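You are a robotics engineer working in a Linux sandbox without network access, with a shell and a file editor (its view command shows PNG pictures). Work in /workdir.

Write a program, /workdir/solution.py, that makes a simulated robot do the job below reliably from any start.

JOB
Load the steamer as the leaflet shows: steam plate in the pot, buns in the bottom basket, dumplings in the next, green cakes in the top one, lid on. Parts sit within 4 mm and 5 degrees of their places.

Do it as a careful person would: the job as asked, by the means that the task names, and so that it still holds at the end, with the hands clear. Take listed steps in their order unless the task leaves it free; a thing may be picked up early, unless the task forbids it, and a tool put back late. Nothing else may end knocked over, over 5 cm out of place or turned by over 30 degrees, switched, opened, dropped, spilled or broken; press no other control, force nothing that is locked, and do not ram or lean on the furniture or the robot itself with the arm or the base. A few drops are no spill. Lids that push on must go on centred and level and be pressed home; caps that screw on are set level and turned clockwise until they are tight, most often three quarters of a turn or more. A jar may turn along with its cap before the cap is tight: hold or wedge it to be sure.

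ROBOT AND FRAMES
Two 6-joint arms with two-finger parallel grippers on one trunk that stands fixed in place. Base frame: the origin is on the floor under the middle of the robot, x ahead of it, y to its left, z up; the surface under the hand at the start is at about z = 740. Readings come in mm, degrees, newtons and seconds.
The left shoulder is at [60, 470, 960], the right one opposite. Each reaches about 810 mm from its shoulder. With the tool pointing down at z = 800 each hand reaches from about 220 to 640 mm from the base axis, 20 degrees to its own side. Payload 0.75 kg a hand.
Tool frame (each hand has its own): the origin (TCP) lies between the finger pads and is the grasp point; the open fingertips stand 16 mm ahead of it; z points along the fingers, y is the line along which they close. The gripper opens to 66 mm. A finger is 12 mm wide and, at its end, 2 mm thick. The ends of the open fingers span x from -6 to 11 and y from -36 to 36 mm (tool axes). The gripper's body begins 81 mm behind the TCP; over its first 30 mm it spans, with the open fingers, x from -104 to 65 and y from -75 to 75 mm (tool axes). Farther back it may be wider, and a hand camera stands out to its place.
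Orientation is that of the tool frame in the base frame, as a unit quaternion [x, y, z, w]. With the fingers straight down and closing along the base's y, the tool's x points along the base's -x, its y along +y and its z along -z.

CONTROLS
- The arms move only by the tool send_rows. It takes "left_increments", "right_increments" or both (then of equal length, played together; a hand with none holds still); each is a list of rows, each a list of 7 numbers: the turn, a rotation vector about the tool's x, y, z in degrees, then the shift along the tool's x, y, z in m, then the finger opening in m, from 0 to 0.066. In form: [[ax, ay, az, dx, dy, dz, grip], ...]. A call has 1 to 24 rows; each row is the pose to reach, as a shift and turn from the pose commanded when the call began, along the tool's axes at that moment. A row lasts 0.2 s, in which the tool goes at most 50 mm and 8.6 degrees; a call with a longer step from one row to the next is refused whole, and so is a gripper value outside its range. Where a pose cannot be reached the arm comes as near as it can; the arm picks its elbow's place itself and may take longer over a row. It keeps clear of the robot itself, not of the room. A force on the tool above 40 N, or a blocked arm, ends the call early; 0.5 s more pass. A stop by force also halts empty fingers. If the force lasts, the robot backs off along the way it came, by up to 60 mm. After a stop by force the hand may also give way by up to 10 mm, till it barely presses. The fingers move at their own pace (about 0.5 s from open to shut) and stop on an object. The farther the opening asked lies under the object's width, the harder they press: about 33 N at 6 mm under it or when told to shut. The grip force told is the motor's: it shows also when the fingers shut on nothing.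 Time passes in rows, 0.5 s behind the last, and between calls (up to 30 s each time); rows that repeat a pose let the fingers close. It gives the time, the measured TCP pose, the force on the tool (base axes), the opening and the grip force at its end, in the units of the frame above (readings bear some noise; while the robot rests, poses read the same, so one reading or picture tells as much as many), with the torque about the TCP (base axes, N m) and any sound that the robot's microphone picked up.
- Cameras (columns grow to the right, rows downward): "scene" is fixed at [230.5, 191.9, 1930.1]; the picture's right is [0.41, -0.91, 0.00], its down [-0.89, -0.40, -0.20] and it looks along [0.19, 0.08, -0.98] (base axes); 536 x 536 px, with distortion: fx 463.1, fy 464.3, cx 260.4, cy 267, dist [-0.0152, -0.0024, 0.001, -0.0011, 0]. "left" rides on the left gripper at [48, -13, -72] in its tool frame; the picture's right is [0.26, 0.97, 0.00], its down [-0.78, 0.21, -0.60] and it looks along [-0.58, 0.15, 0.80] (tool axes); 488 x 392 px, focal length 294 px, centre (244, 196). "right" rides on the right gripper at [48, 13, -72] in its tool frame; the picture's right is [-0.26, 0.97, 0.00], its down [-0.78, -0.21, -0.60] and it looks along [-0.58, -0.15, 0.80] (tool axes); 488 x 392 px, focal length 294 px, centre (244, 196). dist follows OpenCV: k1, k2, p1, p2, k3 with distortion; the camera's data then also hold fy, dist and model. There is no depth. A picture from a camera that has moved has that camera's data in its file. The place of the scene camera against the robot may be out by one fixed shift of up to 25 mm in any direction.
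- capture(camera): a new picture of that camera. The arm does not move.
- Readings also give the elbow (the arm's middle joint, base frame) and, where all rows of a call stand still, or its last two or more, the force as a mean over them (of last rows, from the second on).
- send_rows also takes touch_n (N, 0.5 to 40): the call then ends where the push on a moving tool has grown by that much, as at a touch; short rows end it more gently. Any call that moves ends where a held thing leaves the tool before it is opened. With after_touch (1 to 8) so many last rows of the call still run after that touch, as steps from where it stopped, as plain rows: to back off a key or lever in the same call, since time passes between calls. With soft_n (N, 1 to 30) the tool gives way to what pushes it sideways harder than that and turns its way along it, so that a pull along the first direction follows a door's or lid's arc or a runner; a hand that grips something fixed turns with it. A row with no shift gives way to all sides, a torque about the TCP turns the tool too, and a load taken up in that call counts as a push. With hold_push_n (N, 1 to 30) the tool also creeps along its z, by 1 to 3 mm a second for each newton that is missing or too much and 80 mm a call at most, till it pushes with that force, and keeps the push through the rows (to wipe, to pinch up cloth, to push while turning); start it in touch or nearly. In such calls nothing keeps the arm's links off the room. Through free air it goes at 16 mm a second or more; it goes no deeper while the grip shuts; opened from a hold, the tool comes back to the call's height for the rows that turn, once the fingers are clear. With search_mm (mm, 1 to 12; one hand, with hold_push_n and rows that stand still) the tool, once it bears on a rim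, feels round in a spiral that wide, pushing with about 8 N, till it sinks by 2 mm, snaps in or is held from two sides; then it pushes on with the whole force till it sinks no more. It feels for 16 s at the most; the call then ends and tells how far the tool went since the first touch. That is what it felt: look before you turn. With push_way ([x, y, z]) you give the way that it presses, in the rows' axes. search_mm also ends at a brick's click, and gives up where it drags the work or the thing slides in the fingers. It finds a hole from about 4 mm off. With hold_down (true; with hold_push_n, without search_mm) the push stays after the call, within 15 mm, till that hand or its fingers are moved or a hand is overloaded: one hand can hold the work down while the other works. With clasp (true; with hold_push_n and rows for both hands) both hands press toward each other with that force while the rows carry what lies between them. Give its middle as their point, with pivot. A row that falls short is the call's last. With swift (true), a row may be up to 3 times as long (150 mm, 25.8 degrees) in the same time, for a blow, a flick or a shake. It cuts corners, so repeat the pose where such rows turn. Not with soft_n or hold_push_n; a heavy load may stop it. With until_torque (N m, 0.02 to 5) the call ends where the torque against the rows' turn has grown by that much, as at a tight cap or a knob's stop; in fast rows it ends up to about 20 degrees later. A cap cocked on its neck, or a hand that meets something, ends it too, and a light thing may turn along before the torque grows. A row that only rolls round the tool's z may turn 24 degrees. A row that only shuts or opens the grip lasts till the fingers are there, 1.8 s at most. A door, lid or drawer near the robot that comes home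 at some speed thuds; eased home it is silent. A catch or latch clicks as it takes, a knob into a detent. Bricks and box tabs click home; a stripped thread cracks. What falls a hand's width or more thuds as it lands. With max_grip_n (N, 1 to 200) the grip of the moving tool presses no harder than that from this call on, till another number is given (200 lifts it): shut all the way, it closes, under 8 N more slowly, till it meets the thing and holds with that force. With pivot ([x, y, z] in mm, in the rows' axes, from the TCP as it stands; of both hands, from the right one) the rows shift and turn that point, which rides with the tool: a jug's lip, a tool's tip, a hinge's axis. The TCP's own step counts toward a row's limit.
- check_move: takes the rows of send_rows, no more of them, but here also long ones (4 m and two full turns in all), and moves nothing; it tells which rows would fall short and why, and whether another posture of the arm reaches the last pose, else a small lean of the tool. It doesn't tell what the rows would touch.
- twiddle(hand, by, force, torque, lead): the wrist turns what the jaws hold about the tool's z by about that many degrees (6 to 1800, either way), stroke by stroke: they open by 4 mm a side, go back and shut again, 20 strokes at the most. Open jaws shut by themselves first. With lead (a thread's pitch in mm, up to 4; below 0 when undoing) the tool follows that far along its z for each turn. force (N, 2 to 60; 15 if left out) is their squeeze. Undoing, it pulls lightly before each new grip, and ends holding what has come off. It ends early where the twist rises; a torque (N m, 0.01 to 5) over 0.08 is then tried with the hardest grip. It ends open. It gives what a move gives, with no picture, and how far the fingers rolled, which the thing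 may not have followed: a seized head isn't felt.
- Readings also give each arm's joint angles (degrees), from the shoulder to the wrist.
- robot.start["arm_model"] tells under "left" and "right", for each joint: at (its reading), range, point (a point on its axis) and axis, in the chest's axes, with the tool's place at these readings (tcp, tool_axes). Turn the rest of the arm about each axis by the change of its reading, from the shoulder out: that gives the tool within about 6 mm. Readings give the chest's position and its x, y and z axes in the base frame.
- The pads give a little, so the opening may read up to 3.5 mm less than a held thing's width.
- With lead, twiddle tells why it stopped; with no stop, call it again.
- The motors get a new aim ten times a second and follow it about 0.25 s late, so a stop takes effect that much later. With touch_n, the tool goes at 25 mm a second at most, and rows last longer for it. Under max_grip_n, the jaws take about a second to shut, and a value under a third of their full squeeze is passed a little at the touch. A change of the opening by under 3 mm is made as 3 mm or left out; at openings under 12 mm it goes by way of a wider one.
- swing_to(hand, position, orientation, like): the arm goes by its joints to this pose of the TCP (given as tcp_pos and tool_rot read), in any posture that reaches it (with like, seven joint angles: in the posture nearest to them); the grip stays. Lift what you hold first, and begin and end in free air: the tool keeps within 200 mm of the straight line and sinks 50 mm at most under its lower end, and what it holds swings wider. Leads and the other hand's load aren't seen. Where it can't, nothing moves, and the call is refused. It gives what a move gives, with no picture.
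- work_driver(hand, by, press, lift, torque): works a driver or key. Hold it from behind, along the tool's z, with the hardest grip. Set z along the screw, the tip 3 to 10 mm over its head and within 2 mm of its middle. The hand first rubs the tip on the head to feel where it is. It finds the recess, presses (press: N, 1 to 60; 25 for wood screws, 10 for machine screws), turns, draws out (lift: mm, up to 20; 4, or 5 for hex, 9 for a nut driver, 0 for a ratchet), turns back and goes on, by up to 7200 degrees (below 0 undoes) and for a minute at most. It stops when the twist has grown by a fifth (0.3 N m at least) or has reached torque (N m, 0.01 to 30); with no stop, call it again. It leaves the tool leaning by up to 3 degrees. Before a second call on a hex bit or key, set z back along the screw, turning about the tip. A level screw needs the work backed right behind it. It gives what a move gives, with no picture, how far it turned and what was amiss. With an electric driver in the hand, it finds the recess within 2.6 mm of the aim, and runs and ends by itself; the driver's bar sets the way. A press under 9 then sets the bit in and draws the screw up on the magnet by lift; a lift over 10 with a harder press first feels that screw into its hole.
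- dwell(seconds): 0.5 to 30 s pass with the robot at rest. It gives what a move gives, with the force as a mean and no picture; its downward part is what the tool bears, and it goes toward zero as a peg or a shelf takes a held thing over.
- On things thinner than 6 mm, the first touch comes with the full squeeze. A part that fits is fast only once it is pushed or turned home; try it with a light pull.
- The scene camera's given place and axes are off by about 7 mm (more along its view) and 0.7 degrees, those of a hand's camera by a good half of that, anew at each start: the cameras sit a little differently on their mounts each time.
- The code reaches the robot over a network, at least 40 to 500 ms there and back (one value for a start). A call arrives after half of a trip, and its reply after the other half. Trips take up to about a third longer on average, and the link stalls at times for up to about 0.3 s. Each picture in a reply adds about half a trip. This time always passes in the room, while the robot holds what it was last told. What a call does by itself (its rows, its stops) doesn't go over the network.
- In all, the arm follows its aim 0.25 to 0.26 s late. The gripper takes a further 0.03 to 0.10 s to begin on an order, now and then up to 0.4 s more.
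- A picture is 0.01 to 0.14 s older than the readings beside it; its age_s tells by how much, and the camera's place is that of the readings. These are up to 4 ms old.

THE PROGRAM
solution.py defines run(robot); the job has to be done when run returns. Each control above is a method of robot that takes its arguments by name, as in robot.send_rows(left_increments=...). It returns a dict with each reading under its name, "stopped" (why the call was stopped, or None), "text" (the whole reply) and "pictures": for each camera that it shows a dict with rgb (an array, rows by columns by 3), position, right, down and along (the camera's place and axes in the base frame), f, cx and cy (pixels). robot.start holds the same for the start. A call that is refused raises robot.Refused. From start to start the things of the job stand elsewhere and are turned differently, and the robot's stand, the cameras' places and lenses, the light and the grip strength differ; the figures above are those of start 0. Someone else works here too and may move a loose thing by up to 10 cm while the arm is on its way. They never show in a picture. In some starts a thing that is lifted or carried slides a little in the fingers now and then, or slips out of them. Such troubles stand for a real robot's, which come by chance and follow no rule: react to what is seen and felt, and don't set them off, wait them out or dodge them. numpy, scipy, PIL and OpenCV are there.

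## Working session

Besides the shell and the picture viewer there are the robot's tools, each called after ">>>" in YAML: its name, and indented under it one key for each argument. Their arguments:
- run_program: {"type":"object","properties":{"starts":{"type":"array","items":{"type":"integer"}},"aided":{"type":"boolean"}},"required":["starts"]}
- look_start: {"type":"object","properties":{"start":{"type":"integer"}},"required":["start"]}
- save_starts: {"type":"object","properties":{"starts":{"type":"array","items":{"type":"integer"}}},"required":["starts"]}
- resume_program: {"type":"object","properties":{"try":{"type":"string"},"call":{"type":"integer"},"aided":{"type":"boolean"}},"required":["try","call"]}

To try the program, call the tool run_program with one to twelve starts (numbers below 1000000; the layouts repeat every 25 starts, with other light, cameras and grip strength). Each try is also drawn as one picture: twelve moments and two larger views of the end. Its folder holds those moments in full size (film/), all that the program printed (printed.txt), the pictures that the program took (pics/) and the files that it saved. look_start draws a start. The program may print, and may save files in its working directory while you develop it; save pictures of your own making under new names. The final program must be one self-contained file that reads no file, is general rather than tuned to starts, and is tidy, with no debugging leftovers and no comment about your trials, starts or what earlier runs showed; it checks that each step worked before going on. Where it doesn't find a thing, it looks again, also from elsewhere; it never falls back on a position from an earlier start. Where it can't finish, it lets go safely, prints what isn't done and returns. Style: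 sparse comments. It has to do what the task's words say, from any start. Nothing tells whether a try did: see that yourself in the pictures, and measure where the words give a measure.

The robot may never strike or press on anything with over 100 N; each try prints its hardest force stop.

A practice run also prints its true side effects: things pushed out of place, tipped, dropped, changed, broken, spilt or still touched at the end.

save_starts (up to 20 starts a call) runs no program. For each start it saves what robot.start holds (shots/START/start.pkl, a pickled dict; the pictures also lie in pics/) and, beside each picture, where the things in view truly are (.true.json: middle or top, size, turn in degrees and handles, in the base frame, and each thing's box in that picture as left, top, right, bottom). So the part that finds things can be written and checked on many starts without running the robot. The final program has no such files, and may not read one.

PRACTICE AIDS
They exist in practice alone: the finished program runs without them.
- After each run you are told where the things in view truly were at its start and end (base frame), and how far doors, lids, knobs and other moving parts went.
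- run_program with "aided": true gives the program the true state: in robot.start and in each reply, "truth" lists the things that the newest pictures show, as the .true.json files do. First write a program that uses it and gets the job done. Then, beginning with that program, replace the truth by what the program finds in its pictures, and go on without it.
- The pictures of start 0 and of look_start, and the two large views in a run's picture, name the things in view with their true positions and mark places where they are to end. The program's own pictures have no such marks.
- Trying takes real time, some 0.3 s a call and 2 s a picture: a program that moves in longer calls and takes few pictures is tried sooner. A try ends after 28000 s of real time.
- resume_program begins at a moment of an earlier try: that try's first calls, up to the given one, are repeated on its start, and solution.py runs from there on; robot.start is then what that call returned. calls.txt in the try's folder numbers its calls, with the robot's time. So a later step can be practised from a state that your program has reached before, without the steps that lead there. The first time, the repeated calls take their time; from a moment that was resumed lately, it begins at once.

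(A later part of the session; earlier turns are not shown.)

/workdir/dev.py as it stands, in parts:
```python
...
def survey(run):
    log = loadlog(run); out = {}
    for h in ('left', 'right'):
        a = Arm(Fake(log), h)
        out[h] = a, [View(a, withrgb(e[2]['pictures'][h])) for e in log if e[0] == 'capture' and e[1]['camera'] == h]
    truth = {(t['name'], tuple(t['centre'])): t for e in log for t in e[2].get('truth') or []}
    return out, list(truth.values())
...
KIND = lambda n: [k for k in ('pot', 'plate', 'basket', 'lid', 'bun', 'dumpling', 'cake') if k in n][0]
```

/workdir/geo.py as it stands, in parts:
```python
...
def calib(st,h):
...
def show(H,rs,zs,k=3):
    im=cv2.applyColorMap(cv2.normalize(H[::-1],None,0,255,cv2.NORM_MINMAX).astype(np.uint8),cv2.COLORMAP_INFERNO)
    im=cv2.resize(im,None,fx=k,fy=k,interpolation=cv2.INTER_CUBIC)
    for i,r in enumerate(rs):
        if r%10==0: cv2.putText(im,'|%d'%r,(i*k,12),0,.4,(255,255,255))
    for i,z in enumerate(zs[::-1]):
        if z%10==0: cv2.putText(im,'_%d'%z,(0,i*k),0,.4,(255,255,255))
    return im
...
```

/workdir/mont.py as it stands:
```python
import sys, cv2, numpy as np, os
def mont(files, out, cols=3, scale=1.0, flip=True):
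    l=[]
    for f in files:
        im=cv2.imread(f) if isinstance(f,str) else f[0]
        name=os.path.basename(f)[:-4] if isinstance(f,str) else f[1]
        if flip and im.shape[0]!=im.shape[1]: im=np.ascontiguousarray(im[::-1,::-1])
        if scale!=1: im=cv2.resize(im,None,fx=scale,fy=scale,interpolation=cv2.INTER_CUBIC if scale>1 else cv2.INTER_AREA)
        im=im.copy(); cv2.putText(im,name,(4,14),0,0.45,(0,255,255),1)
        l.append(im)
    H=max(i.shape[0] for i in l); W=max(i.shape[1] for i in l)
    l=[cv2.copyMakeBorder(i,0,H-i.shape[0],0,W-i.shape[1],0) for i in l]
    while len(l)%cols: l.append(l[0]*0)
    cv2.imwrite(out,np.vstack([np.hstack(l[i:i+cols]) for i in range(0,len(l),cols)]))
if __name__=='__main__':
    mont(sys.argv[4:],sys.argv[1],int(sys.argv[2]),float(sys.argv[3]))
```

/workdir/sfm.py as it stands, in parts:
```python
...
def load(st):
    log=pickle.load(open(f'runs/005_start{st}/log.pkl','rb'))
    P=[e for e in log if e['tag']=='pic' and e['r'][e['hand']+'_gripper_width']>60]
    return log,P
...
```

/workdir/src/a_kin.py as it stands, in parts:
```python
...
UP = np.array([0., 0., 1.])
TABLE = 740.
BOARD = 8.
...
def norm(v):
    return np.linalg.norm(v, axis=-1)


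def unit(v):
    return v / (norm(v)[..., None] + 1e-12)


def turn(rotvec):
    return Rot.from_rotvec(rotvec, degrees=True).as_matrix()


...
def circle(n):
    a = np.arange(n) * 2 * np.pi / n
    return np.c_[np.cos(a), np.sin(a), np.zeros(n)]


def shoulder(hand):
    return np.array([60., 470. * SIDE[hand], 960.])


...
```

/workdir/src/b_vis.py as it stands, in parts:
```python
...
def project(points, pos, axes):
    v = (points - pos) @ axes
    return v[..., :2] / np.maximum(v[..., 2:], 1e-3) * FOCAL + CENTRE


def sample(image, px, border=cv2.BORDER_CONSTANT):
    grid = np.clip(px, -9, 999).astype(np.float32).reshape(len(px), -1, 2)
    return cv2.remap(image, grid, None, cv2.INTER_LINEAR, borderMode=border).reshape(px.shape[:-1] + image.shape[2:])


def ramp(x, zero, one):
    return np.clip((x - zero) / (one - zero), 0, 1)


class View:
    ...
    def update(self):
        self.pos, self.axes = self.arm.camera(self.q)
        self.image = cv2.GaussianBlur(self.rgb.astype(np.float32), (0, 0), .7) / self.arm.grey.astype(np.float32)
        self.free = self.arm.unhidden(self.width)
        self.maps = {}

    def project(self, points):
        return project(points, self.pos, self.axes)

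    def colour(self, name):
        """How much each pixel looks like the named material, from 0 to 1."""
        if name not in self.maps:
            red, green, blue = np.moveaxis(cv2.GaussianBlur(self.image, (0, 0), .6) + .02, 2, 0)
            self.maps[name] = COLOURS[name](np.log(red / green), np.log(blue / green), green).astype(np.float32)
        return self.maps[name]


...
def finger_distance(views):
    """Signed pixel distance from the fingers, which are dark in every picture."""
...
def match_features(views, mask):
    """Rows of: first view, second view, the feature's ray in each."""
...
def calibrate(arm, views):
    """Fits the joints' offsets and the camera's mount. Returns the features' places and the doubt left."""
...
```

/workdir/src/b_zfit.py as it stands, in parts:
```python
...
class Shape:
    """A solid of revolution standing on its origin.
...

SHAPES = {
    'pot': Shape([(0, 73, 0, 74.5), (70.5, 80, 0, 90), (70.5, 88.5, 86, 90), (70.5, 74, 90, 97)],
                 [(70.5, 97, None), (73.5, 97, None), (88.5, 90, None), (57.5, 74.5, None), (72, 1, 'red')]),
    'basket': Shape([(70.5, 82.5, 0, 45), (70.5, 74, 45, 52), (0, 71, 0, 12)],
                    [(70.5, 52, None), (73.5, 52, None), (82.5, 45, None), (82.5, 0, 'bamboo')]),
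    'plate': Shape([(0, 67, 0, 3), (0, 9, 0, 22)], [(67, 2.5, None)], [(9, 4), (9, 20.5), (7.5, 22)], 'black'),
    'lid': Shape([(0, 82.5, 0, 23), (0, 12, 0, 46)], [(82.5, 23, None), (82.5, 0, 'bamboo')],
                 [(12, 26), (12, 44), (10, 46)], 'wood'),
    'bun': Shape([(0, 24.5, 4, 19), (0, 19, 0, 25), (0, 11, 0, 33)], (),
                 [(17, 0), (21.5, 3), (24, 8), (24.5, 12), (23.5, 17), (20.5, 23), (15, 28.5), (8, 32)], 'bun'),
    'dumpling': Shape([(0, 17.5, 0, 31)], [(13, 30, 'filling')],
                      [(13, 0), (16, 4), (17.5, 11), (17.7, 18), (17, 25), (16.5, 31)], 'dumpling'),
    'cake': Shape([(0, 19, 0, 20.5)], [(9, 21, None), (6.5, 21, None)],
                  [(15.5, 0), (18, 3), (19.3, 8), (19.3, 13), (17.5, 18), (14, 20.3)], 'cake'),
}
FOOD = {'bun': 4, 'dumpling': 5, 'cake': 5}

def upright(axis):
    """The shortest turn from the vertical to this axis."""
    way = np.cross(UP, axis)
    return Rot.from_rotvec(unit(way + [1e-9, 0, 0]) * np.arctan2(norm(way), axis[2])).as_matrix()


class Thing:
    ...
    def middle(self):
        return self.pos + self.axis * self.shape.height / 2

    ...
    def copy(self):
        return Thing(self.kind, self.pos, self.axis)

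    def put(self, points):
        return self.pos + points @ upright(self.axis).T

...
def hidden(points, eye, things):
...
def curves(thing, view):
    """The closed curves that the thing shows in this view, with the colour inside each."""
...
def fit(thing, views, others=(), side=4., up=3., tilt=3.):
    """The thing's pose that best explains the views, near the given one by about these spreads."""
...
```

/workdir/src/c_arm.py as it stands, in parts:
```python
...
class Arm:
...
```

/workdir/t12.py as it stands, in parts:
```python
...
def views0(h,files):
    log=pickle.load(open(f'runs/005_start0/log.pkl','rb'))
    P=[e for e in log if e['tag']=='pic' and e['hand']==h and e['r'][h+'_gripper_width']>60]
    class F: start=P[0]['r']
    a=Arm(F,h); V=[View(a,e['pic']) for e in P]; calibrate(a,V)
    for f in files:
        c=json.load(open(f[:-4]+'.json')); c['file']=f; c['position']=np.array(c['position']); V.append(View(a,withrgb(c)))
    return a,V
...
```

View /workdir/tmp/a.png

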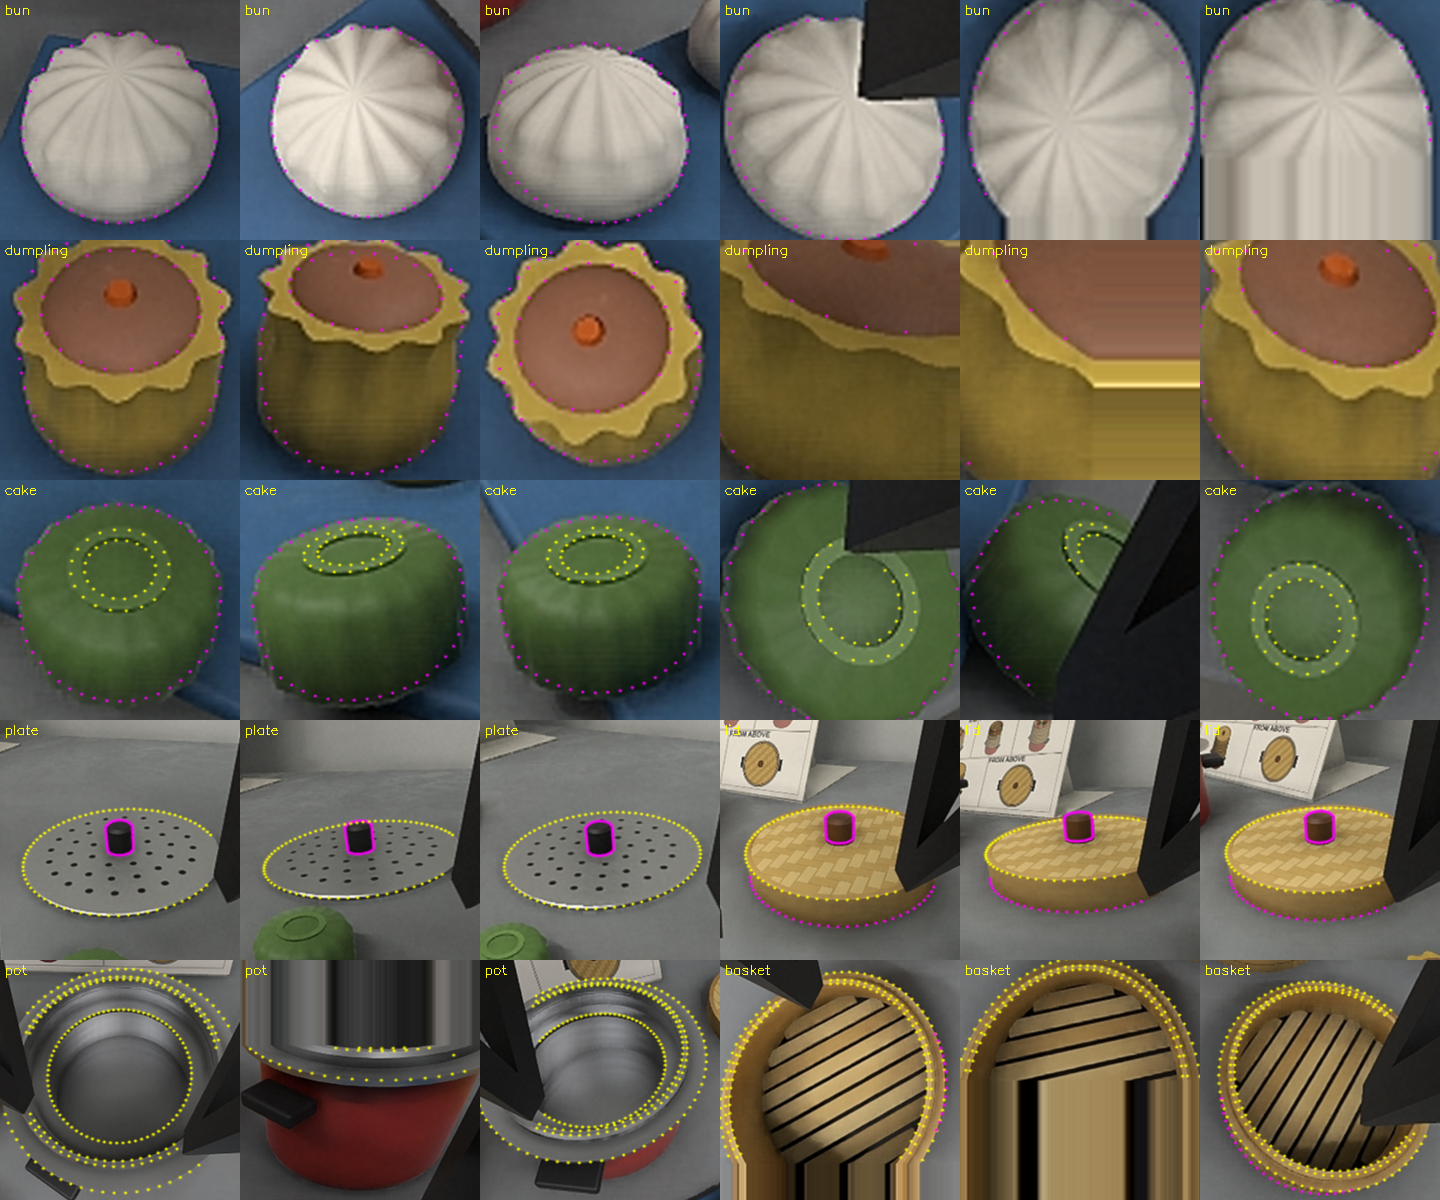

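```bash
cd /workdir; cat > refine.py <<'EOF'
from dev import *
def resid(t,v,others=()):
    """per curve: local (r,z) of the points and the edge offset in mm"""
    out=[]
    for ci,(pts,col,own) in enumerate(curves(t,v)):
        px=v.project(pts); way=unit(np.roll(px,-1,0)-np.roll(px,1,0)); n=way[:,::-1]*[1,-1]; n*=np.sign((n*(px-px.mean(0))).sum())
        ok=(sample(v.free,px)>.9)&((pts-v.pos)@v.axes[:,2]>20)
        if not ok.any(): continue
        ok[ok]=~hidden(pts[ok],v.pos,list(others)+[t]*own)
        if not ok.any(): continue
        pts,px,n=pts[ok],px[ok],n[ok]; sc=norm(v.project(pts+v.axes[:,:2]@n.mean(0)*0+n@v.axes[:,:2].T)-px)
        d=np.arange(-10,10.1,.25); strip=px[:,None]+n[:,None]*d[:,None]
        sl=norm(np.gradient(np.sqrt(sample(v.image,strip,cv2.BORDER_REPLICATE)),axis=1))
        if col:
            like=sample(v.colour(col),strip); sl*=ramp(np.roll(like,10,1),0,.6)*ramp(np.roll(like,10,1)-np.roll(like,-10,1),-.15,.45)
        sl*=np.exp(-.5*(d/np.maximum(1.5*sc[:,None],1.5))**4); k=sl.argmax(1); good=sl.max(1)>.004
        loc=(pts-t.pos)@upright(t.axis); rad=unit((pts-t.pos)-loc[:,2:]*t.axis)
        jr=((v.project(pts+rad)-px)*n).sum(1); jz=((v.project(pts+t.axis)-px)*n).sum(1)
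        out.append((ci,np.c_[norm(loc[:,:2]),loc[:,2],d[k]/sc,jr/sc,jz/sc][good]))
    return out
def refine(kind,inst,dome,edges,iters=5,tilt=.01,fixr=False):
    S=SHAPES[kind]; dome=np.array(dome,float).reshape(-1,2); edges=[list(e) for e in edges]
    for it in range(iters):
        SHAPES[kind]=Shape(S.solids,[tuple(e) for e in edges],dome,S.colour); R={}; ms=[]
        for k,(t,W,o) in enumerate(inst):
            f=fit(Thing(kind,t.pos,t.axis),W,o,side=3,up=3,tilt=tilt); inst[k]=(f,W,o); ms.append(f.match)
            for v in W:
                for ci,r in resid(f,v,o): R.setdefault(ci,[]).append(r)
        R={k:np.vstack(v) for k,v in R.items()}
        if len(dome):
            r=R[0]; s=np.r_[0,np.cumsum(norm(np.diff(dome,axis=0)))]; dense=np.linspace(0,s[-1],200); P=np.c_[np.interp(dense,s,dome[:,0]),np.interp(dense,s,dome[:,1])]
            at=dense[norm(r[:,None,:2]-P).argmin(1)]; B=np.transpose([np.interp(at,s,e) for e in np.eye(len(dome))])
            A=np.c_[B*r[:,3:4],B*r[:,4:5]]; n=len(dome)
            x=least_squares(lambda x:np.r_[A@x-r[:,2],x[:n]*3,x[n:]*4,(x[n]+dome[0,1]-dome0)*20] if kind in FOOD else np.r_[A@x-r[:,2],x*3],np.zeros(2*n),loss='soft_l1',f_scale=.7).x if (dome0:=0)==0 else 0
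            dome+=x.reshape(2,n).T
        for i,e in enumerate(edges):
            r=R.get(i+bool(len(dome)))
            if r is None: continue
            x=least_squares(lambda x:np.r_[r[:,3:5]@x-r[:,2],x*2],np.zeros(2),loss='cauchy',f_scale=.4).x; e[0]+=x[0]; e[1]+=x[1]
    print(kind,len(inst),'match %.2f'%np.mean(ms),dome.round(1).tolist(),[(round(float(a),1),round(float(b),1),c) for a,b,c in edges])
    return inst
def profile(kind):
    d=SHAPES[kind].dome[::40]; return d[:,[0,2]]
if __name__=='__main__':
    from t12 import views0
    import geo
    sets=[]
    aL,VL=views0('left',sorted(glob.glob('runs/006_start0/pics/*left.png'))[1:])
    aR,VR=views0('right',sorted(glob.glob('runs/006_start0/pics/*right.png'))[1:]+sorted(glob.glob('runs/008_start0/pics/*right.png'))[9:])
    T=list(geo.calib(0,'left')['truth'].values())+list(geo.calib(0,'right')['truth'].values())+[dict(name='lid',centre=[600,62,763],tilt=0,foot_top_z=[740,786])]
    sets+=[(VL,T),(VR,T)]
    for st in (4,16,22):
        log=pickle.load(open(f'runs/005_start{st}/log.pkl','rb'))
        for h in ('left','right'):
            P=[e for e in log if e['tag']=='pic' and e['hand']==h and e['r'][h+'_gripper_width']>60]
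            class F: start=P[0]['r']
            a=Arm(F,h); V=[View(a,e['pic']) for e in P]; calibrate(a,V[:20]); [v.update() for v in V]; sets.append((V,list(geo.calib(st,h)['truth'].values())))
    for kind in SHAPES:
        inst=[]
        for V,T in sets:
            for c,z in {tuple(t['centre']):t['foot_top_z'][0] for t in T if KIND(t['name'])==kind and t['tilt']==0}.items():
                t=Thing(kind,[c[0],c[1],z]); W=[v for v in V if sample(v.free,v.project(t.middle[None]))[0]>.9 and norm(v.pos-t.middle)<(260 if kind in FOOD else 400)]; W=sorted(W,key=lambda v:norm(v.pos-t.middle))[:7]
                if len(W)>=3:
                    f=fit(t,W,side=8,up=4,tilt=.01)
                    if f.match>.5: inst.append((f,W,[]))
        refine(kind,inst,profile(kind),SHAPES[kind].edges)
        print('   free tilt',np.round([fit(f,W,tilt=12).tilt for f,W,o in inst]))
EOF
sed -i 's/(70.5, 80, 0, 90)/(70.5, 77, 50, 90)/; s/\[(0, 73, 0, 74.5)/[(0, 72, 0, 74.5)/; s/(17, 25), (16.5, 31)\]/(17, 25), (17.7, 30.5)]/' src/b_zfit.py; python3 refine.py
```

```text
Traceback (most recent call last):
  File "/workdir/refine.py", line 61, in <module>
    for c,z in {tuple(t['centre']):t['foot_top_z'][0] for t in T if KIND(t['name'])==kind and t['tilt']==0}.items():
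                                                                    ~~~~^^^^^^^^^^^
  File "/workdir/dev.py", line 39, in <lambda>
    KIND = lambda n: [k for k in ('pot', 'plate', 'basket', 'lid', 'bun', 'dumpling', 'cake') if k in n][0]
                     ~~~~~~~~~~~~~~~~~~~~~~~~~~~~~~~~~~~~~~~~~~~~~~~~~~~~~~~~~~~~~~~~~~~~~~~~~~~~~~~~~~~^^^
IndexError: list index out of range
```

```bash
cd /workdir; python3 - <<'EOF'
import glob,pickle,collections
c=collections.Counter()
for f in glob.glob('runs/00[59]_*/log.pkl'):
    for e in pickle.load(open(f,'rb')):
        T=(e.get('truth') if isinstance(e,dict) else e[2].get('truth')) or []
        for t in T: c[t['name'],tuple(t['size'])]+=1
print(c)
EOF
```

```text
Counter({('frozen yellow dumpling', (36.0, 36.0, 33.0)): 4588, ('frozen white bun', (50.0, 48.0, 33.0)): 3626, ('bamboo steamer basket', (165.0, 165.0, 52.0)): 2805, ('frozen green rice cake', (39.0, 38.0, 21.0)): 2055, ('steamer pot', (200.0, 177.0, 97.0)): 935, ('steam plate', (134.0, 134.0, 22.0)): 935, ('bamboo steamer lid', (165.0, 165.0, 46.0)): 14, ('long blue board', (510.0, 150.0, 8.0)): 1})
```

```bash
cd /workdir; sed -i "s/'dumpling', 'cake') if k in n/'dumpling', 'cake', 'board') if k in n/" dev.py; python3 refine.py
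```

```text
pot 5 match 0.83 [] [(70.6, 97.1, None), (70.7, 97.0, None), (88.6, 89.9, None), (57.7, 73.9, None), (74.5, 5.6, 'red')]
   free tilt [  0.00   0.00   0.00   1.00   0.00]
basket 10 match 0.87 [] [(70.5, 52.1, None), (75.7, 49.6, None), (82.6, 44.8, None), (82.1, -0.2, 'bamboo')]
   free tilt [  0.00   0.00   0.00   0.00   0.00   0.00   0.00   0.00   0.00   0.00]
plate 3 match 0.90 [[8.4, 3.5], [8.6, 20.2], [6.8, 22.1]] [(67.0, 2.8, None)]
   free tilt [  1.00   1.00   0.00]
lid 3 match 0.76 [[12.4, 23.4], [12.7, 42.2], [9.8, 45.2]] [(82.8, 23.7, None), (82.3, -0.5, 'bamboo')]
   free tilt [  0.00   0.00   1.00]
bun 2 match 0.71 [[17.0, 0.0], [21.7, 3.0], [24.8, 7.8], [25.2, 12.2], [24.2, 17.0], [21.7, 23.3], [15.3, 28.7], [8.0, 32.0]] []
   free tilt [ 10.00  18.00]
dumpling 3 match 0.73 [[13.0, 0.0], [16.9, 4.2], [18.0, 10.8], [17.3, 18.0], [15.0, 25.0], [17.4, 30.2]] [(13.1, 30.7, 'filling')]
   free tilt [  1.00   0.00   1.00]
cake 1 match 0.81 [[17.5, -0.0], [18.5, 2.9], [19.1, 8.0], [19.4, 13.2], [18.0, 18.0], [14.5, 20.8]] [(9.4, 20.3, None), (7.1, 20.5, None)]
   free tilt [  1.00]
```

```bash
cd /workdir; python3 - <<'EOF'
s=open('src/b_zfit.py').read()
a=s.index("SHAPES = {"); b=s.index("FOOD =")
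s=s[:a]+'''SHAPES = {
    'pot': Shape([(0, 74, 5, 74), (70.5, 77, 50, 90), (70.5, 88.5, 86, 90), (70.5, 74, 90, 97)],
                 [(70.6, 97, None), (75.4, 94, None), (88.6, 90, None), (57.7, 74, None), (74.5, 5.5, 'red')]),
    'basket': Shape([(70.5, 82.5, 0, 45), (70.5, 74, 45, 52), (0, 71, 0, 12)],
                    [(70.5, 52, None), (75.7, 49.5, None), (82.6, 45, None), (82.2, 0, 'bamboo')]),
    'plate': Shape([(0, 67, 0, 3), (0, 8.6, 0, 22)], [(67, 2.8, None)], [(8.5, 3.5), (8.6, 20.2), (6.8, 22)], 'black'),
    'lid': Shape([(0, 82.5, 0, 24), (0, 12.5, 0, 46)], [(82.7, 24, None), (82.3, 0, 'bamboo')],
                 [(12.4, 24), (12.6, 43), (10, 46)], 'wood'),
    'bun': Shape([(0, 24.5, 4, 19), (0, 19, 0, 25), (0, 11, 0, 33)], (),
                 [(17, 0), (21.7, 3), (24.6, 8), (25, 12), (24.2, 17), (21.5, 23.3), (15.3, 28.7), (8, 32)], 'bun'),
    'dumpling': Shape([(0, 17.5, 0, 30.5)], [(13.1, 30.7, 'filling')],
                      [(13, 0), (16.8, 4.2), (18, 11), (17.4, 18), (17.4, 30.2)], 'dumpling'),
    'cake': Shape([(0, 19, 0, 20.2)], [(9.4, 20.5, None), (7, 20.5, None)],
                  [(17.3, 0), (18.5, 3), (19.1, 8), (19.4, 13), (18, 18), (14.5, 20.6)], 'cake'),
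}
'''+s[b:]
s+='''

# ---------------------------------------------------------------- finding things

CELL = 3.
GRID = np.mgrid[150:900:CELL, -600:930:CELL, 0:1][..., 0].transpose(1, 2, 0)


def overhead(views, z, layer):
    """The mean over the views of a layer laid on the level z, and how many views see each cell."""
    total, count, points = 0., 0., GRID + UP * z
    for view in views:
        px, ray = view.project(points), view.pos - points
        weight = sample(view.free, px) * ramp(norm(ray), 750, 550) * ramp(unit(ray)[..., 2], .3, .5)
        total, count = total + weight * layer(view, px), count + weight
    return total / (count + .05), count


def colour_map(views, name, z):
    return overhead(views, z, lambda view, px: sample(view.colour(name), px))


def grain(view, px):
    """Direction of edges as a doubled angle, so that both polarities agree."""
    dx, dy = np.gradient(np.sqrt(sample(view.image, px, cv2.BORDER_REPLICATE)), axis=(0, 1))
    doubled = ((dx + 1j * dy) ** 2).sum(-1)
    return doubled / (abs(doubled) + .03 ** 2)


def band(field, inner, outer, order=0):
    k = (np.mgrid[-45:46, -45:46] * CELL * [[[1]], [[1j]]]).sum(0)
    inside = (abs(k) >= inner) & (abs(k) <= outer)
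    return fftconvolve(field, inside * np.exp(-1j * order * np.angle(k)) / inside.sum(), 'same').real


def candidates(kind, views, level):
    shape = SHAPES[kind]
    r = shape.radius
    if kind in FOOD:
        like, count = colour_map(views, kind, level + shape.height / 2)
        score, least = (band(like, 0, .7 * r) - band(like, 1.5 * r, 2 * r)) * (count > .5), .25
    else:
        r, z, _ = shape.edges[0]
        score, least = band(overhead(views, level + z, grain)[0], r - 4, r + 4, 2), .07
        score *= ramp(band(colour_map(views, 'bamboo', level + z)[0], 0, 60), *((.2, .4) if kind in ('basket', 'lid') else (.5, .3)))
    peaks = (score == maximum_filter(score, int(1.4 * r / CELL))) & (score > least)
    return (GRID[peaks] + UP * level)[np.argsort(-score[peaks])][:FOOD.get(kind, 2) + 5]


def facing(thing, views, most=7):
    """The nearest views that show the thing."""
    shown = [v for v in views if sample(v.free, v.project(thing.put(thing.shape.skin))).mean() > .3]
    return sorted(shown, key=lambda v: norm(v.pos - thing.middle))[:most]


def clash(a, b):
    level = abs(a.middle[2] - b.middle[2]) < (a.shape.height + b.shape.height) / 2 - 12
    return level and norm((a.middle - b.middle)[:2]) < .8 * (a.shape.radius + b.shape.radius)


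def detect(kind, views, others, level=TABLE):
    """Things of this kind that stand on about this level, best first."""
    found = []
    for pos in candidates(kind, views, level + (BOARD / 2 if kind in FOOD else 0)):
        guess = Thing(kind, pos)
        thing = fit(guess, facing(guess, views), others, side=5, up=5, tilt=10 if kind in FOOD else 2)
        if thing.points > 25 and thing.match > .45:
            found.append(thing)
    return sorted(found, key=lambda t: -t.match)
'''
open('src/b_zfit.py','w').write(s)
EOF
cat > t14.py <<'EOF'
from dev import *
cal=pickle.load(open('tmp/cal9.pkl','rb'))
for run in sorted(glob.glob('runs/009_*'))[int(sys.argv[1]):int(sys.argv[2])]:
    S,T=survey(run)
    for h,(a,V) in S.items():
        a.cal,a.grey,_=cal[run,h]; [v.update() for v in V]; known=[]; t0=time.time(); line=[]
        for kind in SHAPES:
            F=detect(kind,V,known); s=[]
            for f in F:
                d=[f.middle-t['centre'] for t in T if KIND(t['name'])==kind]; ok=len(d) and min(map(norm,d))<18
                s.append('%d%s'%(f.match*100,'' if ok else '?(%d,%d,n%d)'%(*f.pos[:2],f.points)))
                if ok: known.append(f)
            line.append(kind[:3]+' '+' '.join(s))
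        print(run[14:],h[0],'|'.join(line),'%.0fs'%(time.time()-t0))
EOF
python3 t14.py 0 6 & python3 t14.py 6 12 > tmp/o2; wait; cat tmp/o2
```

```text
1 l pot 83|bas 89 89 86 54?(533,-24,n851)|pla 84?(510,202,n75) 83|lid 84?(539,-31,n507)|bun 89 80 79 72|dum 78 77 77 76 74 67 65 62|cak 90 90?(367,-138,n264) 85 84?(320,-326,n264) 80?(353,-260,n264) 8s
1 r pot 81|bas 84 46?(310,299,n583)|pla 89?(501,201,n88) 86 48?(216,128,n256)|lid 77?(527,-27,n816)|bun 65 65 54 51|dum 69 67 67 66 66 65|cak 84 83?(356,-135,n298) 82?(342,-256,n359) 82?(308,-322,n212) 81 7s
10 l pot 76|bas 83 82 81 52?(644,-74,n308)|pla 87?(606,142,n110) 72?(650,-376,n256)|lid 79?(657,-87,n241)|bun 88 80 80 76|dum 77 75 75 74 73 70|cak 85 80?(463,-166,n264) 79?(375,-241,n264) 76?(368,-173,n252) 76 6s
10 r pot 85|bas 87 85 52?(653,-74,n1398) 48?(551,329,n207)|pla 91?(603,152,n98) 86|lid 82?(662,-70,n898)|bun 75 73 72 67|dum 78 75 73 73 73|cak 91?(468,-153,n433) 90 90 88?(383,-231,n483) 86?(374,-163,n371) 7s
13 l pot 79|bas 85 84 84|pla 88?(617,274,n145)|lid 83?(617,69,n691)|bun 83 81 79 78|dum 76 75 72 70 65 60|cak 83 82 82 82 81 78?(338,-168,n222) 77?(487,-119,n264) 76 8s
13 r pot 65|bas |pla 71?(638,280,n51)|lid |bun |dum |cak 50 49 6s
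14 l pot 80|bas 86 85 84 47?(503,5,n899)|pla 74?(503,202,n116) 46?(596,223,n78)|lid 77?(512,-1,n557)|bun 85 82 79 74|dum 75 73 73 72 72 68 63|cak 78?(360,-209,n264) 77 76 75?(261,-77,n128) 74 7s
14 r pot 79|bas 76|pla 86?(514,194,n80) 68|lid 74?(517,-5,n786)|bun 76 70 66 61|dum 72 70 69 63 62|cak 75 74?(364,-212,n455) 74?(266,-77,n256) 72 71 6s
15 l pot 82|bas 84 83 81 45?(532,94,n1283)|pla 82?(555,296,n139) 75|lid 76?(561,95,n804)|bun 81 78 76 75 47?(739,17,n154)|dum 77 76 76 76 76|cak 90 88 87?(394,-190,n264) 86 85 7s
15 r pot 84|bas 50?(562,90,n1114)|pla 93?(560,301,n89) 80|lid 78?(564,98,n667)|bun 76 66 64|dum 74 73 72 71 69|cak 86 85 85 85?(402,-187,n558) 81 5s
17 l pot 76|bas 84 83 79 47?(556,-95,n693)|pla 89?(562,102,n103) 56|lid 70?(566,-105,n431)|bun 85 80 79 77|dum 68 65 65 64 61 59?(307,-45,n86)|cak 74 69 67?(386,-294,n264) 7s
17 r pot 81|bas 84 81 56?(567,-92,n1390)|pla 90?(560,108,n112) 80 46?(628,182,n43)|lid 77?(567,-92,n832)|bun 74 74 68 66|dum 77 77 75 71 70|cak 85?(390,-283,n274) 85?(631,-406,n440) 84 84 82 7s
18 l pot 81|bas 86 86 83 55?(566,-41,n689)|pla 80?(561,159,n114)|lid 78?(569,-48,n431)|bun 77 75 74 70 49?(761,282,n214)|dum 74 68 68 66 64 63 51|cak 88?(535,-181,n224) 86 86?(322,-339,n194) 82?(417,-188,n264) 80 9s
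18 r pot 78|bas 81 78 53?(562,-55,n1401)|pla 87?(561,143,n91) 74|lid 81?(563,-55,n894)|bun 86 78 73 67|dum 75 74 74 71 69|cak 83 82?(311,-341,n225) 80?(526,-187,n486) 78?(409,-192,n568) 76 8s
20 l pot 80|bas 86?(475,622,n818) 85 83?(575,374,n1197) 55?(534,-73,n749)|pla 82?(558,-331,n384) 78?(507,128,n86)|lid 81?(543,-89,n416)|bun 85 85 77 75 49?(695,-105,n48)|dum 78?(423,-345,n204) 78 76 75 74 72?(421,-336,n204)|cak 85?(313,-359,n253) 85?(340,-227,n264) 84?(250,-187,n154) 83?(401,-253,n264) 83?(416,-444,n264) 7s
20 r pot 83|bas 84 84|pla 91?(516,141,n90) 84|lid 79?(553,-75,n857)|bun 73 73 72 62|dum 73 72 71 70 68|cak 87?(329,-349,n187) 85?(264,-175,n281) 85 82?(353,-215,n352) 82 6s
23 l pot 81|bas 87 86 86|pla 92?(615,242,n151) 76|lid 88?(629,28,n533)|bun 85 82 80 80|dum 79 77 77 75 75|cak 87 85?(340,-186,n231) 84?(464,-167,n264) 84 80?(601,-271,n217) 8s
23 r pot 80|bas 78 72|pla 93?(622,255,n93) 79 47?(724,380,n34)|lid 79?(636,42,n820)|bun 72 69 68 65|dum 74 71 71 67 65|cak 81?(351,-179,n419) 80 80?(614,-259,n451) 80 78 77?(475,-157,n472) 7s
24 l pot 83|bas 87 87 87 47?(539,2,n909)|pla 87?(557,198,n126) 72|lid 80?(565,-5,n560)|bun 91 88 82 81|dum 75 75 74 74|cak 90?(516,-157,n240) 88?(359,-208,n264) 88 87 87?(288,-178,n176) 7s
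24 r pot 85 52?(384,287,n159)|bas 82 45?(547,-15,n1188)|pla 90?(565,190,n61) 83|lid 80?(567,-8,n759)|bun 71 71 68 64|dum 74 73 73 71|cak 91?(290,-176,n264) 86?(517,-159,n452) 86 85 81?(360,-208,n352) 6s
3 l pot 72|bas 81 80 79|pla 83?(601,151,n159) 66|lid 70?(597,-59,n337)|bun 83 77 76 72|dum 71 69 68 68 66 64|cak 74 72?(371,-214,n264) 70?(555,-383,n176) 70?(436,-172,n264) 67 6s
3 r pot 87?(598,160,n597)|bas 86?(405,346,n582) 67?(633,385,n351) 45?(391,259,n662)|pla 87 52?(675,232,n256)|lid 83?(588,-50,n865)|bun 75?(429,92,n240) 69?(351,88,n160) 67?(425,169,n206) 67?(347,168,n167)|dum 75 75?(431,24,n352) 71 69 69?(354,21,n236)|cak 92?(550,-376,n352) 89 89?(428,-162,n527) 88 87?(365,-206,n504) 6s
6 l pot 81|bas 88 85 84 57?(569,-35,n800)|pla 78?(678,-224,n249) 76?(572,170,n139)|lid 81?(579,-43,n467)|bun 91 88 81 76 51?(769,6,n89)|dum 78?(355,-169,n193) 77?(360,-339,n204) 77 75?(359,-331,n204) 74 71?(300,-227,n136) 69|cak 89 88?(315,-102,n176) 88 83?(446,-187,n264) 82?(431,-255,n264) 7s
6 r pot 84 50?(478,423,n160)|bas 85 84|pla 86?(555,152,n105) 84|lid 79?(561,-47,n863)|bun 73 69 66 66|dum 76 74 72 71 65|cak 89?(412,-256,n425) 87 86 85?(297,-103,n264) 84 6s
```

```bash
cd /workdir; cat > t15.py <<'EOF'
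from dev import *
cal=pickle.load(open('tmp/cal9.pkl','rb'))
for run in sorted(glob.glob('runs/009_*'))[int(sys.argv[1]):int(sys.argv[2])]:
    S,T=survey(run)
    for h,(a,V) in S.items():
        a.cal,a.grey,_=cal[run,h]; [v.update() for v in V]; A=[];B=[]
        for kind in ('pot','basket','bun','dumpling','cake'):
            for f in detect(kind,V,[]):
                d=[np.array(t['centre']) for t in T if KIND(t['name'])==kind and norm(f.middle-t['centre'])<32]
                if d and f.match>.6: A.append(f.middle+UP*(kind=='dumpling')*1.2); B.append(d[0])
        if len(A)<4: continue
        A=np.array(A)-shoulder(h);B=np.array(B)-shoulder(h)
        f=lambda x:(B@turn([x[5],x[6],x[0]]).T*(1+x[4]/100)+x[1:4]-A).ravel()
        r=least_squares(f,np.zeros(7),loss='soft_l1'); r1=least_squares(lambda x:f(np.r_[x,[0]*6]),[0.],loss='soft_l1')
        print(run[14:],h[0],len(A),'yaw %.1f shift %s scale%% %.1f tilt %s rms %.1f | yaw only %.1f rms %.1f'%(r.x[0],r.x[1:4].round(0),r.x[4],r.x[5:].round(1),r.fun.std(),r1.x[0],r1.fun.std()),'dz %.1f'%(A-B)[:,2].mean())
EOF
python3 t15.py 0 6 & python3 t15.py 6 12 > tmp/o2; wait; cat tmp/o2
```

```text
1 l 18 yaw 0.7 shift [-3.  1. -1.] scale% 0.1 tilt [-0.1 -0.3] rms 2.1 | yaw only 0.6 rms 2.3 dz 0.7
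1 r 12 yaw 0.9 shift [2. 3. 1.] scale% -0.3 tilt [-0.1  0.4] rms 1.9 | yaw only 1.0 rms 2.1 dz -1.0
10 l 16 yaw -0.8 shift [-5.  1.  0.] scale% 0.2 tilt [ 0.  -0.8] rms 1.2 | yaw only -0.9 rms 3.1 dz 5.5
10 r 14 yaw 0.6 shift [-3.  0. -3.] scale% 0.2 tilt [-0.1 -0.5] rms 1.3 | yaw only 0.7 rms 1.5 dz -0.6
13 l 20 yaw 0.3 shift [-2.  2. -2.] scale% -0.1 tilt [-0.1  0.5] rms 1.2 | yaw only 0.3 rms 3.4 dz -4.6
14 l 18 yaw 0.2 shift [-2.  2. -3.] scale% -0.2 tilt [-0.1  0.1] rms 1.6 | yaw only -0.0 rms 3.5 dz -2.8
14 r 14 yaw 0.1 shift [ 4. -2.  3.] scale% 0.2 tilt [0.1 0.3] rms 1.0 | yaw only -0.2 rms 1.3 dz 1.1
15 l 17 yaw -0.0 shift [-7.  3. -3.] scale% 0.4 tilt [-0.  -0.3] rms 1.1 | yaw only -0.2 rms 2.7 dz -1.4
15 r 13 yaw 0.7 shift [ 2. -2.  2.] scale% 0.5 tilt [-0.3 -0.8] rms 1.4 | yaw only 0.3 rms 2.1 dz 3.2
17 l 15 yaw -0.2 shift [ 3.  1. -1.] scale% -0.1 tilt [-0.2 -0.3] rms 1.0 | yaw only 0.1 rms 1.8 dz 1.9
17 r 15 yaw 1.3 shift [8. 2. 0.] scale% 0.2 tilt [-0.2 -0.3] rms 1.0 | yaw only 0.6 rms 3.0 dz 0.5
18 l 16 yaw 0.8 shift [-5.  1. -1.] scale% 0.3 tilt [-0.2 -0.4] rms 1.7 | yaw only 0.6 rms 2.3 dz 2.3
18 r 13 yaw -0.1 shift [-4. -0. -0.] scale% 0.1 tilt [ 0.1 -0.3] rms 0.9 | yaw only 0.2 rms 1.7 dz 1.9
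20 l 16 yaw -1.7 shift [ 6. -3. -2.] scale% 0.2 tilt [ 0.  -0.3] rms 1.2 | yaw only -1.2 rms 4.8 dz -0.6
20 r 14 yaw -0.5 shift [-4. -1. -1.] scale% 0.4 tilt [ 0.2 -0.3] rms 1.8 | yaw only -0.3 rms 2.1 dz 0.9
23 l 15 yaw -0.5 shift [ 7. -1.  1.] scale% -0.1 tilt [ 0.1 -0.5] rms 0.5 | yaw only -0.4 rms 3.6 dz 3.9
23 r 15 yaw 0.8 shift [13. -0. -2.] scale% 0.5 tilt [-0.1 -0.7] rms 2.9 | yaw only -0.4 rms 5.4 dz 1.5
24 l 14 yaw -0.0 shift [-3. -0. -2.] scale% 0.1 tilt [-0.  -0.7] rms 0.7 | yaw only -0.0 rms 1.5 dz 2.1
24 r 12 yaw -0.5 shift [-1. -0. -2.] scale% -0.1 tilt [0.2 0.1] rms 2.2 | yaw only -0.4 rms 2.3 dz -0.3
3 l 16 yaw 0.3 shift [-11.   1.  -3.] scale% 0.4 tilt [ 0.1 -0.6] rms 1.2 | yaw only -0.3 rms 3.5 dz -0.2
3 r 14 yaw 0.9 shift [-7.  3. -4.] scale% -0.1 tilt [-0.1  0.2] rms 1.6 | yaw only 1.5 rms 2.9 dz -5.7
6 l 18 yaw 1.1 shift [ 2.  4. -1.] scale% 0.4 tilt [-0.1 -0. ] rms 2.5 | yaw only 1.5 rms 2.9 dz -1.1
6 r 15 yaw 0.8 shift [ 1.  0. -2.] scale% 0.2 tilt [-0.  -0.1] rms 1.0 | yaw only 0.7 rms 1.9 dz -1.8
```

```bash
cd /workdir; cat > t16.py <<'EOF'
from dev import *
S,T=survey('runs/009_start13'); a,V=S['right']
d=finger_distance(V); rows=match_features(V,(d>6).astype(np.uint8)); import collections
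print(collections.Counter(map(tuple,rows[:,:2].astype(int).tolist())))
calibrate(a,V); print(a.cal,a.grey)
ims=[(v.rgb[...,::-1].copy(),str(i)) for i,v in enumerate(V)]+[(cv2.cvtColor(((d>0)*200).astype(np.uint8),cv2.COLOR_GRAY2BGR),'m')]
mont(ims,'tmp/a.png',5,.5)
EOF
python3 t16.py
```

```text
Counter({(7, 10): 46, (6, 10): 38, (7, 11): 38, (5, 10): 34, (10, 11): 20, (1, 9): 16, (5, 9): 15, (6, 7): 15, (1, 5): 12, (2, 6): 10, (2, 7): 10, (2, 11): 10, (6, 11): 10, (2, 10): 9, (6, 8): 9})
[-0.    0.45 -0.12  1.64 -0.14  0.05 -0.88  0.04  4.87  0.59 -0.62  0.85] [122. 120. 114.]
```

View /workdir/tmp/a.png

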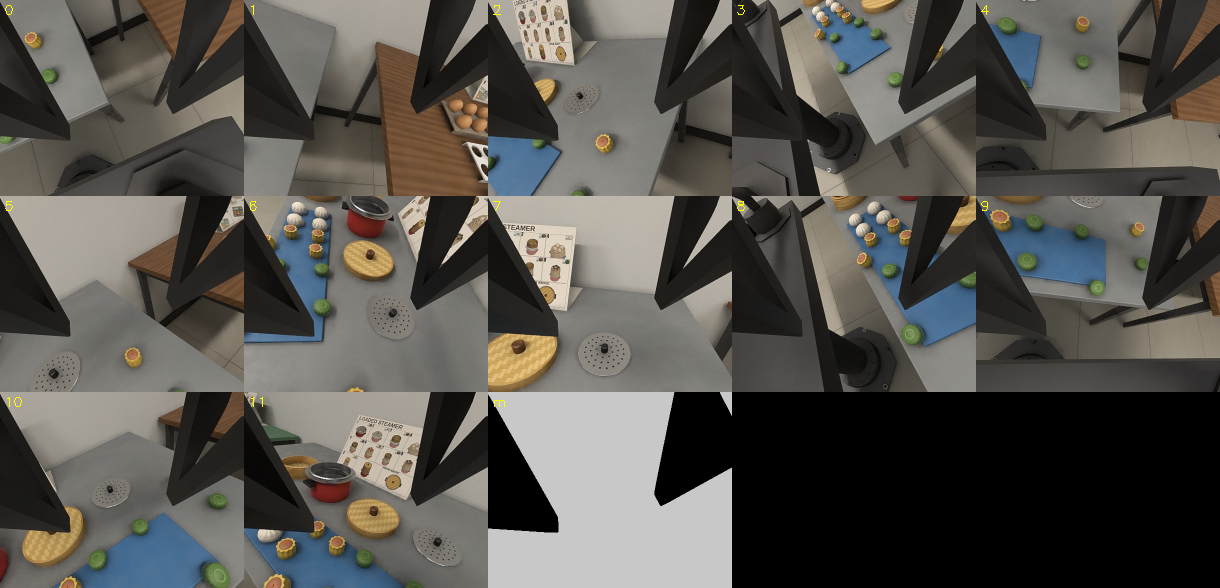

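```bash
cd /workdir; cat >> src/b_zfit.py <<'EOF'


def visible(view, points, things):
    flat = points.reshape(-1, 3)
    return ((sample(view.free, view.project(flat)) > .9) & ~hidden(flat, view.pos, things)).reshape(points.shape[:-1])


def slat_direction(basket, views):
    floor = np.mgrid[-60:61:1.5, -60:61:1.5, 12:13][..., 0].transpose(1, 2, 0)
    points, total = basket.pos + floor, 0j
    for view in views:
        total += grain(view, view.project(points))[visible(view, points, [basket]) & (norm(floor) < 60)].sum()
    return np.degrees(np.angle(-total)) / 2


def handle_direction(pot, views):
    points = pot.pos + np.array([circle(360) * r + UP * HANDLE_TOP for r in (91, 94, 97)])
    seen = np.array([visible(view, points, [pot]) for view in views])
    dark = np.array([sample(view.colour('black'), view.project(points)) for view in views])
    ring = ((dark - .5) * seen).sum((0, 1)).reshape(2, 180).sum(0)
    score = sum(np.roll(ring, k) * ramp(abs(k), 18, 8) for k in range(-18, 19))
    return (np.argmax(score) + 90.) % 180 - 90
EOF
sed -i 's/^FOOD = .*/&\nHANDLE_TOP = 78./' src/b_zfit.py
cat > t17.py <<'EOF'
from dev import *
import geo
cal=pickle.load(open('tmp/cal9.pkl','rb')); ims=[]
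for run in sorted(glob.glob('runs/009_*')):
    S,T=survey(run); h='left'; a,V=S[h]
    a.cal,a.grey,pts=cal[run,h]; [v.update() for v in V]
    pot=detect('pot',V,[])[0]; ty=[t['yaw'] for t in T if 'pot' in t['name']][0]; W=facing(pot,V)
    s='%s pot %.0f'%(run[14:],(handle_direction(pot,W)-ty+90)%180-90)
    for b in detect('basket',V,[pot])[:3]:
        t=min([t for t in T if 'basket' in t['name']],key=lambda t:norm(b.middle-t['centre'])); s+=' b %.1f'%((slat_direction(b,facing(b,V))-t['yaw']+90)%180-90)
    P=np.vstack([pts]); P=P[(P[:,2]>775)&(P[:,0]>pot.pos[0]+100)&(P[:,0]<1000)&(abs(P[:,1]-pot.pos[1])<300)]
    if len(P)>20:
        for k in range(4):
            c=P.mean(0); n=np.linalg.svd(P-c)[2][2]; d=(P-c)@n; P=P[abs(d)<2.2*d.std()]
        n*=np.sign(n[2]); s+=' leaflet n%d %s foot dx %.0f y %.0f..%.0f z<%.0f'%(len(P),n,(n@c-n[1]*pot.pos[1]-n[2]*740)/n[0]-pot.pos[0],P[:,1].min()-pot.pos[1],P[:,1].max()-pot.pos[1],P[:,2].max())
    print(s)
    if len(ims)<6:
        rs=np.arange(70,110,.5); zs=np.arange(50,100,.5); X=pot.pos+(rs[None,:,None,None]*np.array([[np.cos(x),np.sin(x),0] for x in np.radians(ty+np.r_[-8:9:4,172:189:4])])+zs[:,None,None,None]*UP)
        N=0;D=0
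        for v in W:
            px=v.project(X).reshape(len(zs),-1,2); f=sample(v.free,px)*visible(v,X,[pot]).reshape(len(zs),-1); D=D+(f*sample(v.colour('black'),px)).reshape(len(zs),len(rs),-1).sum(2); N=N+f.reshape(len(zs),len(rs),-1).sum(2)
        ims.append((geo.show(D/(N+1),rs,zs,3),''))
mont(ims,'tmp/a.png',6,1,False)
EOF
python3 t17.py
```

```text
1 pot 2 b 1.6 b 1.7 b -0.7 leaflet n140 [ -0.87  -0.05   0.50] foot dx 150 y -162..210 z<1001Traceback (most recent call last):
  File "/workdir/t17.py", line 21, in <module>
    px=v.project(X).reshape(len(zs),-1,2); f=sample(v.free,px)*visible(v,X,[pot]).reshape(len(zs),-1); D=D+(f*sample(v.colour('black'),px)).reshape(len(zs),len(rs),-1).sum(2); N=N+f.reshape(len(zs),len(rs),-1).sum(2)
                                                               ~~~~~~~^^^^^^^^^^^
  File "/workdir/src/b_zfit.py", line 245, in visible
    return ((sample(view.free, view.project(flat)) > .9) & ~hidden(flat, view.pos, things)).reshape(points.shape[:-1])
             ~~~~~~^^^^^^^^^^^^^^^^^^^^^^^^^^^^^^^
  File "/workdir/src/b_vis.py", line 21, in sample
    return cv2.remap(image, grid, None, cv2.INTER_LINEAR, borderMode=border).reshape(px.shape[:-1] + image.shape[2:])
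           ~~~~~~~~~^^^^^^^^^^^^^^^^^^^^^^^^^^^^^^^^^^^^^^^^^^^^^^^^^^^^^^^^
cv2.error: OpenCV(4.12.0) /io/opencv/modules/imgproc/src/imgwarp.cpp:1713: error: (-215:Assertion failed) dst.cols < SHRT_MAX && dst.rows < SHRT_MAX && src.cols < SHRT_MAX && src.rows < SHRT_MAX in function 'remap'
```

View /workdir/tmp/a.png

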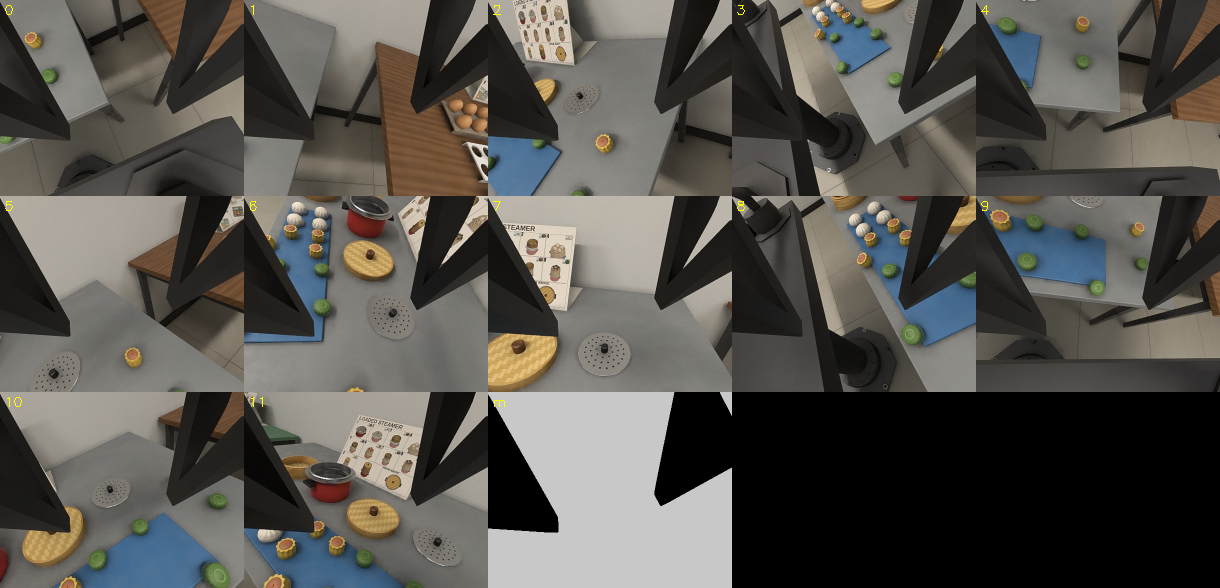

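```bash
cd /workdir; sed -i 's/rs=np.arange(70,110,.5); zs=np.arange(50,100,.5)/rs=np.arange(70,110,1.); zs=np.arange(50,100,1.)/; s/rs,zs,3)/rs,zs,5)/' t17.py; python3 t17.py
```

```text
1 pot 2 b 1.6 b 1.7 b -0.7 leaflet n140 [ -0.87  -0.05   0.50] foot dx 150 y -162..210 z<1001
10 pot 2 b -2.6 b -0.1 b -2.0 leaflet n45 [ -0.87   0.02   0.48] foot dx 191 y -73..177 z<1015
13 pot 0 b 1.1 b 0.9 b 0.3 leaflet n131 [ -0.86  -0.00   0.51] foot dx 192 y -190..178 z<993
14 pot 1 b -0.8 b 0.3 b -2.1 leaflet n358 [ -0.86  -0.02   0.51] foot dx 152 y -130..266 z<997
15 pot 3 b -0.4 b -0.2 b -1.4 leaflet n93 [ -0.87  -0.03   0.49] foot dx 159 y -257..106 z<1002
17 pot 2 b -0.5 b -1.9 b -2.5 leaflet n87 [ -0.87   0.06   0.49] foot dx 168 y -62..131 z<1005
18 pot 3 b -0.3 b 1.8 b -2.2 leaflet n59 [ -0.87   0.05   0.49] foot dx 176 y -110..138 z<1000
20 pot -1 b -0.5 b -2.2 b -1.0
23 pot 3 b -0.8 b -2.7 b -1.2 leaflet n176 [ -0.87  -0.03   0.49] foot dx 153 y -105..283 z<1010
24 pot 1 b -1.7 b -1.4 b -0.7 leaflet n31 [ -0.87  -0.08   0.48] foot dx 184 y -223..108 z<997
3 pot 3 b -1.1 b -0.3 b -0.6 leaflet n105 [ -0.87  -0.01   0.49] foot dx 146 y -195..184 z<1007
6 pot 3 b -0.5 b 1.5 b 0.3 leaflet n68 [ -0.86  -0.08   0.50] foot dx 182 y -114..229 z<1000
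```

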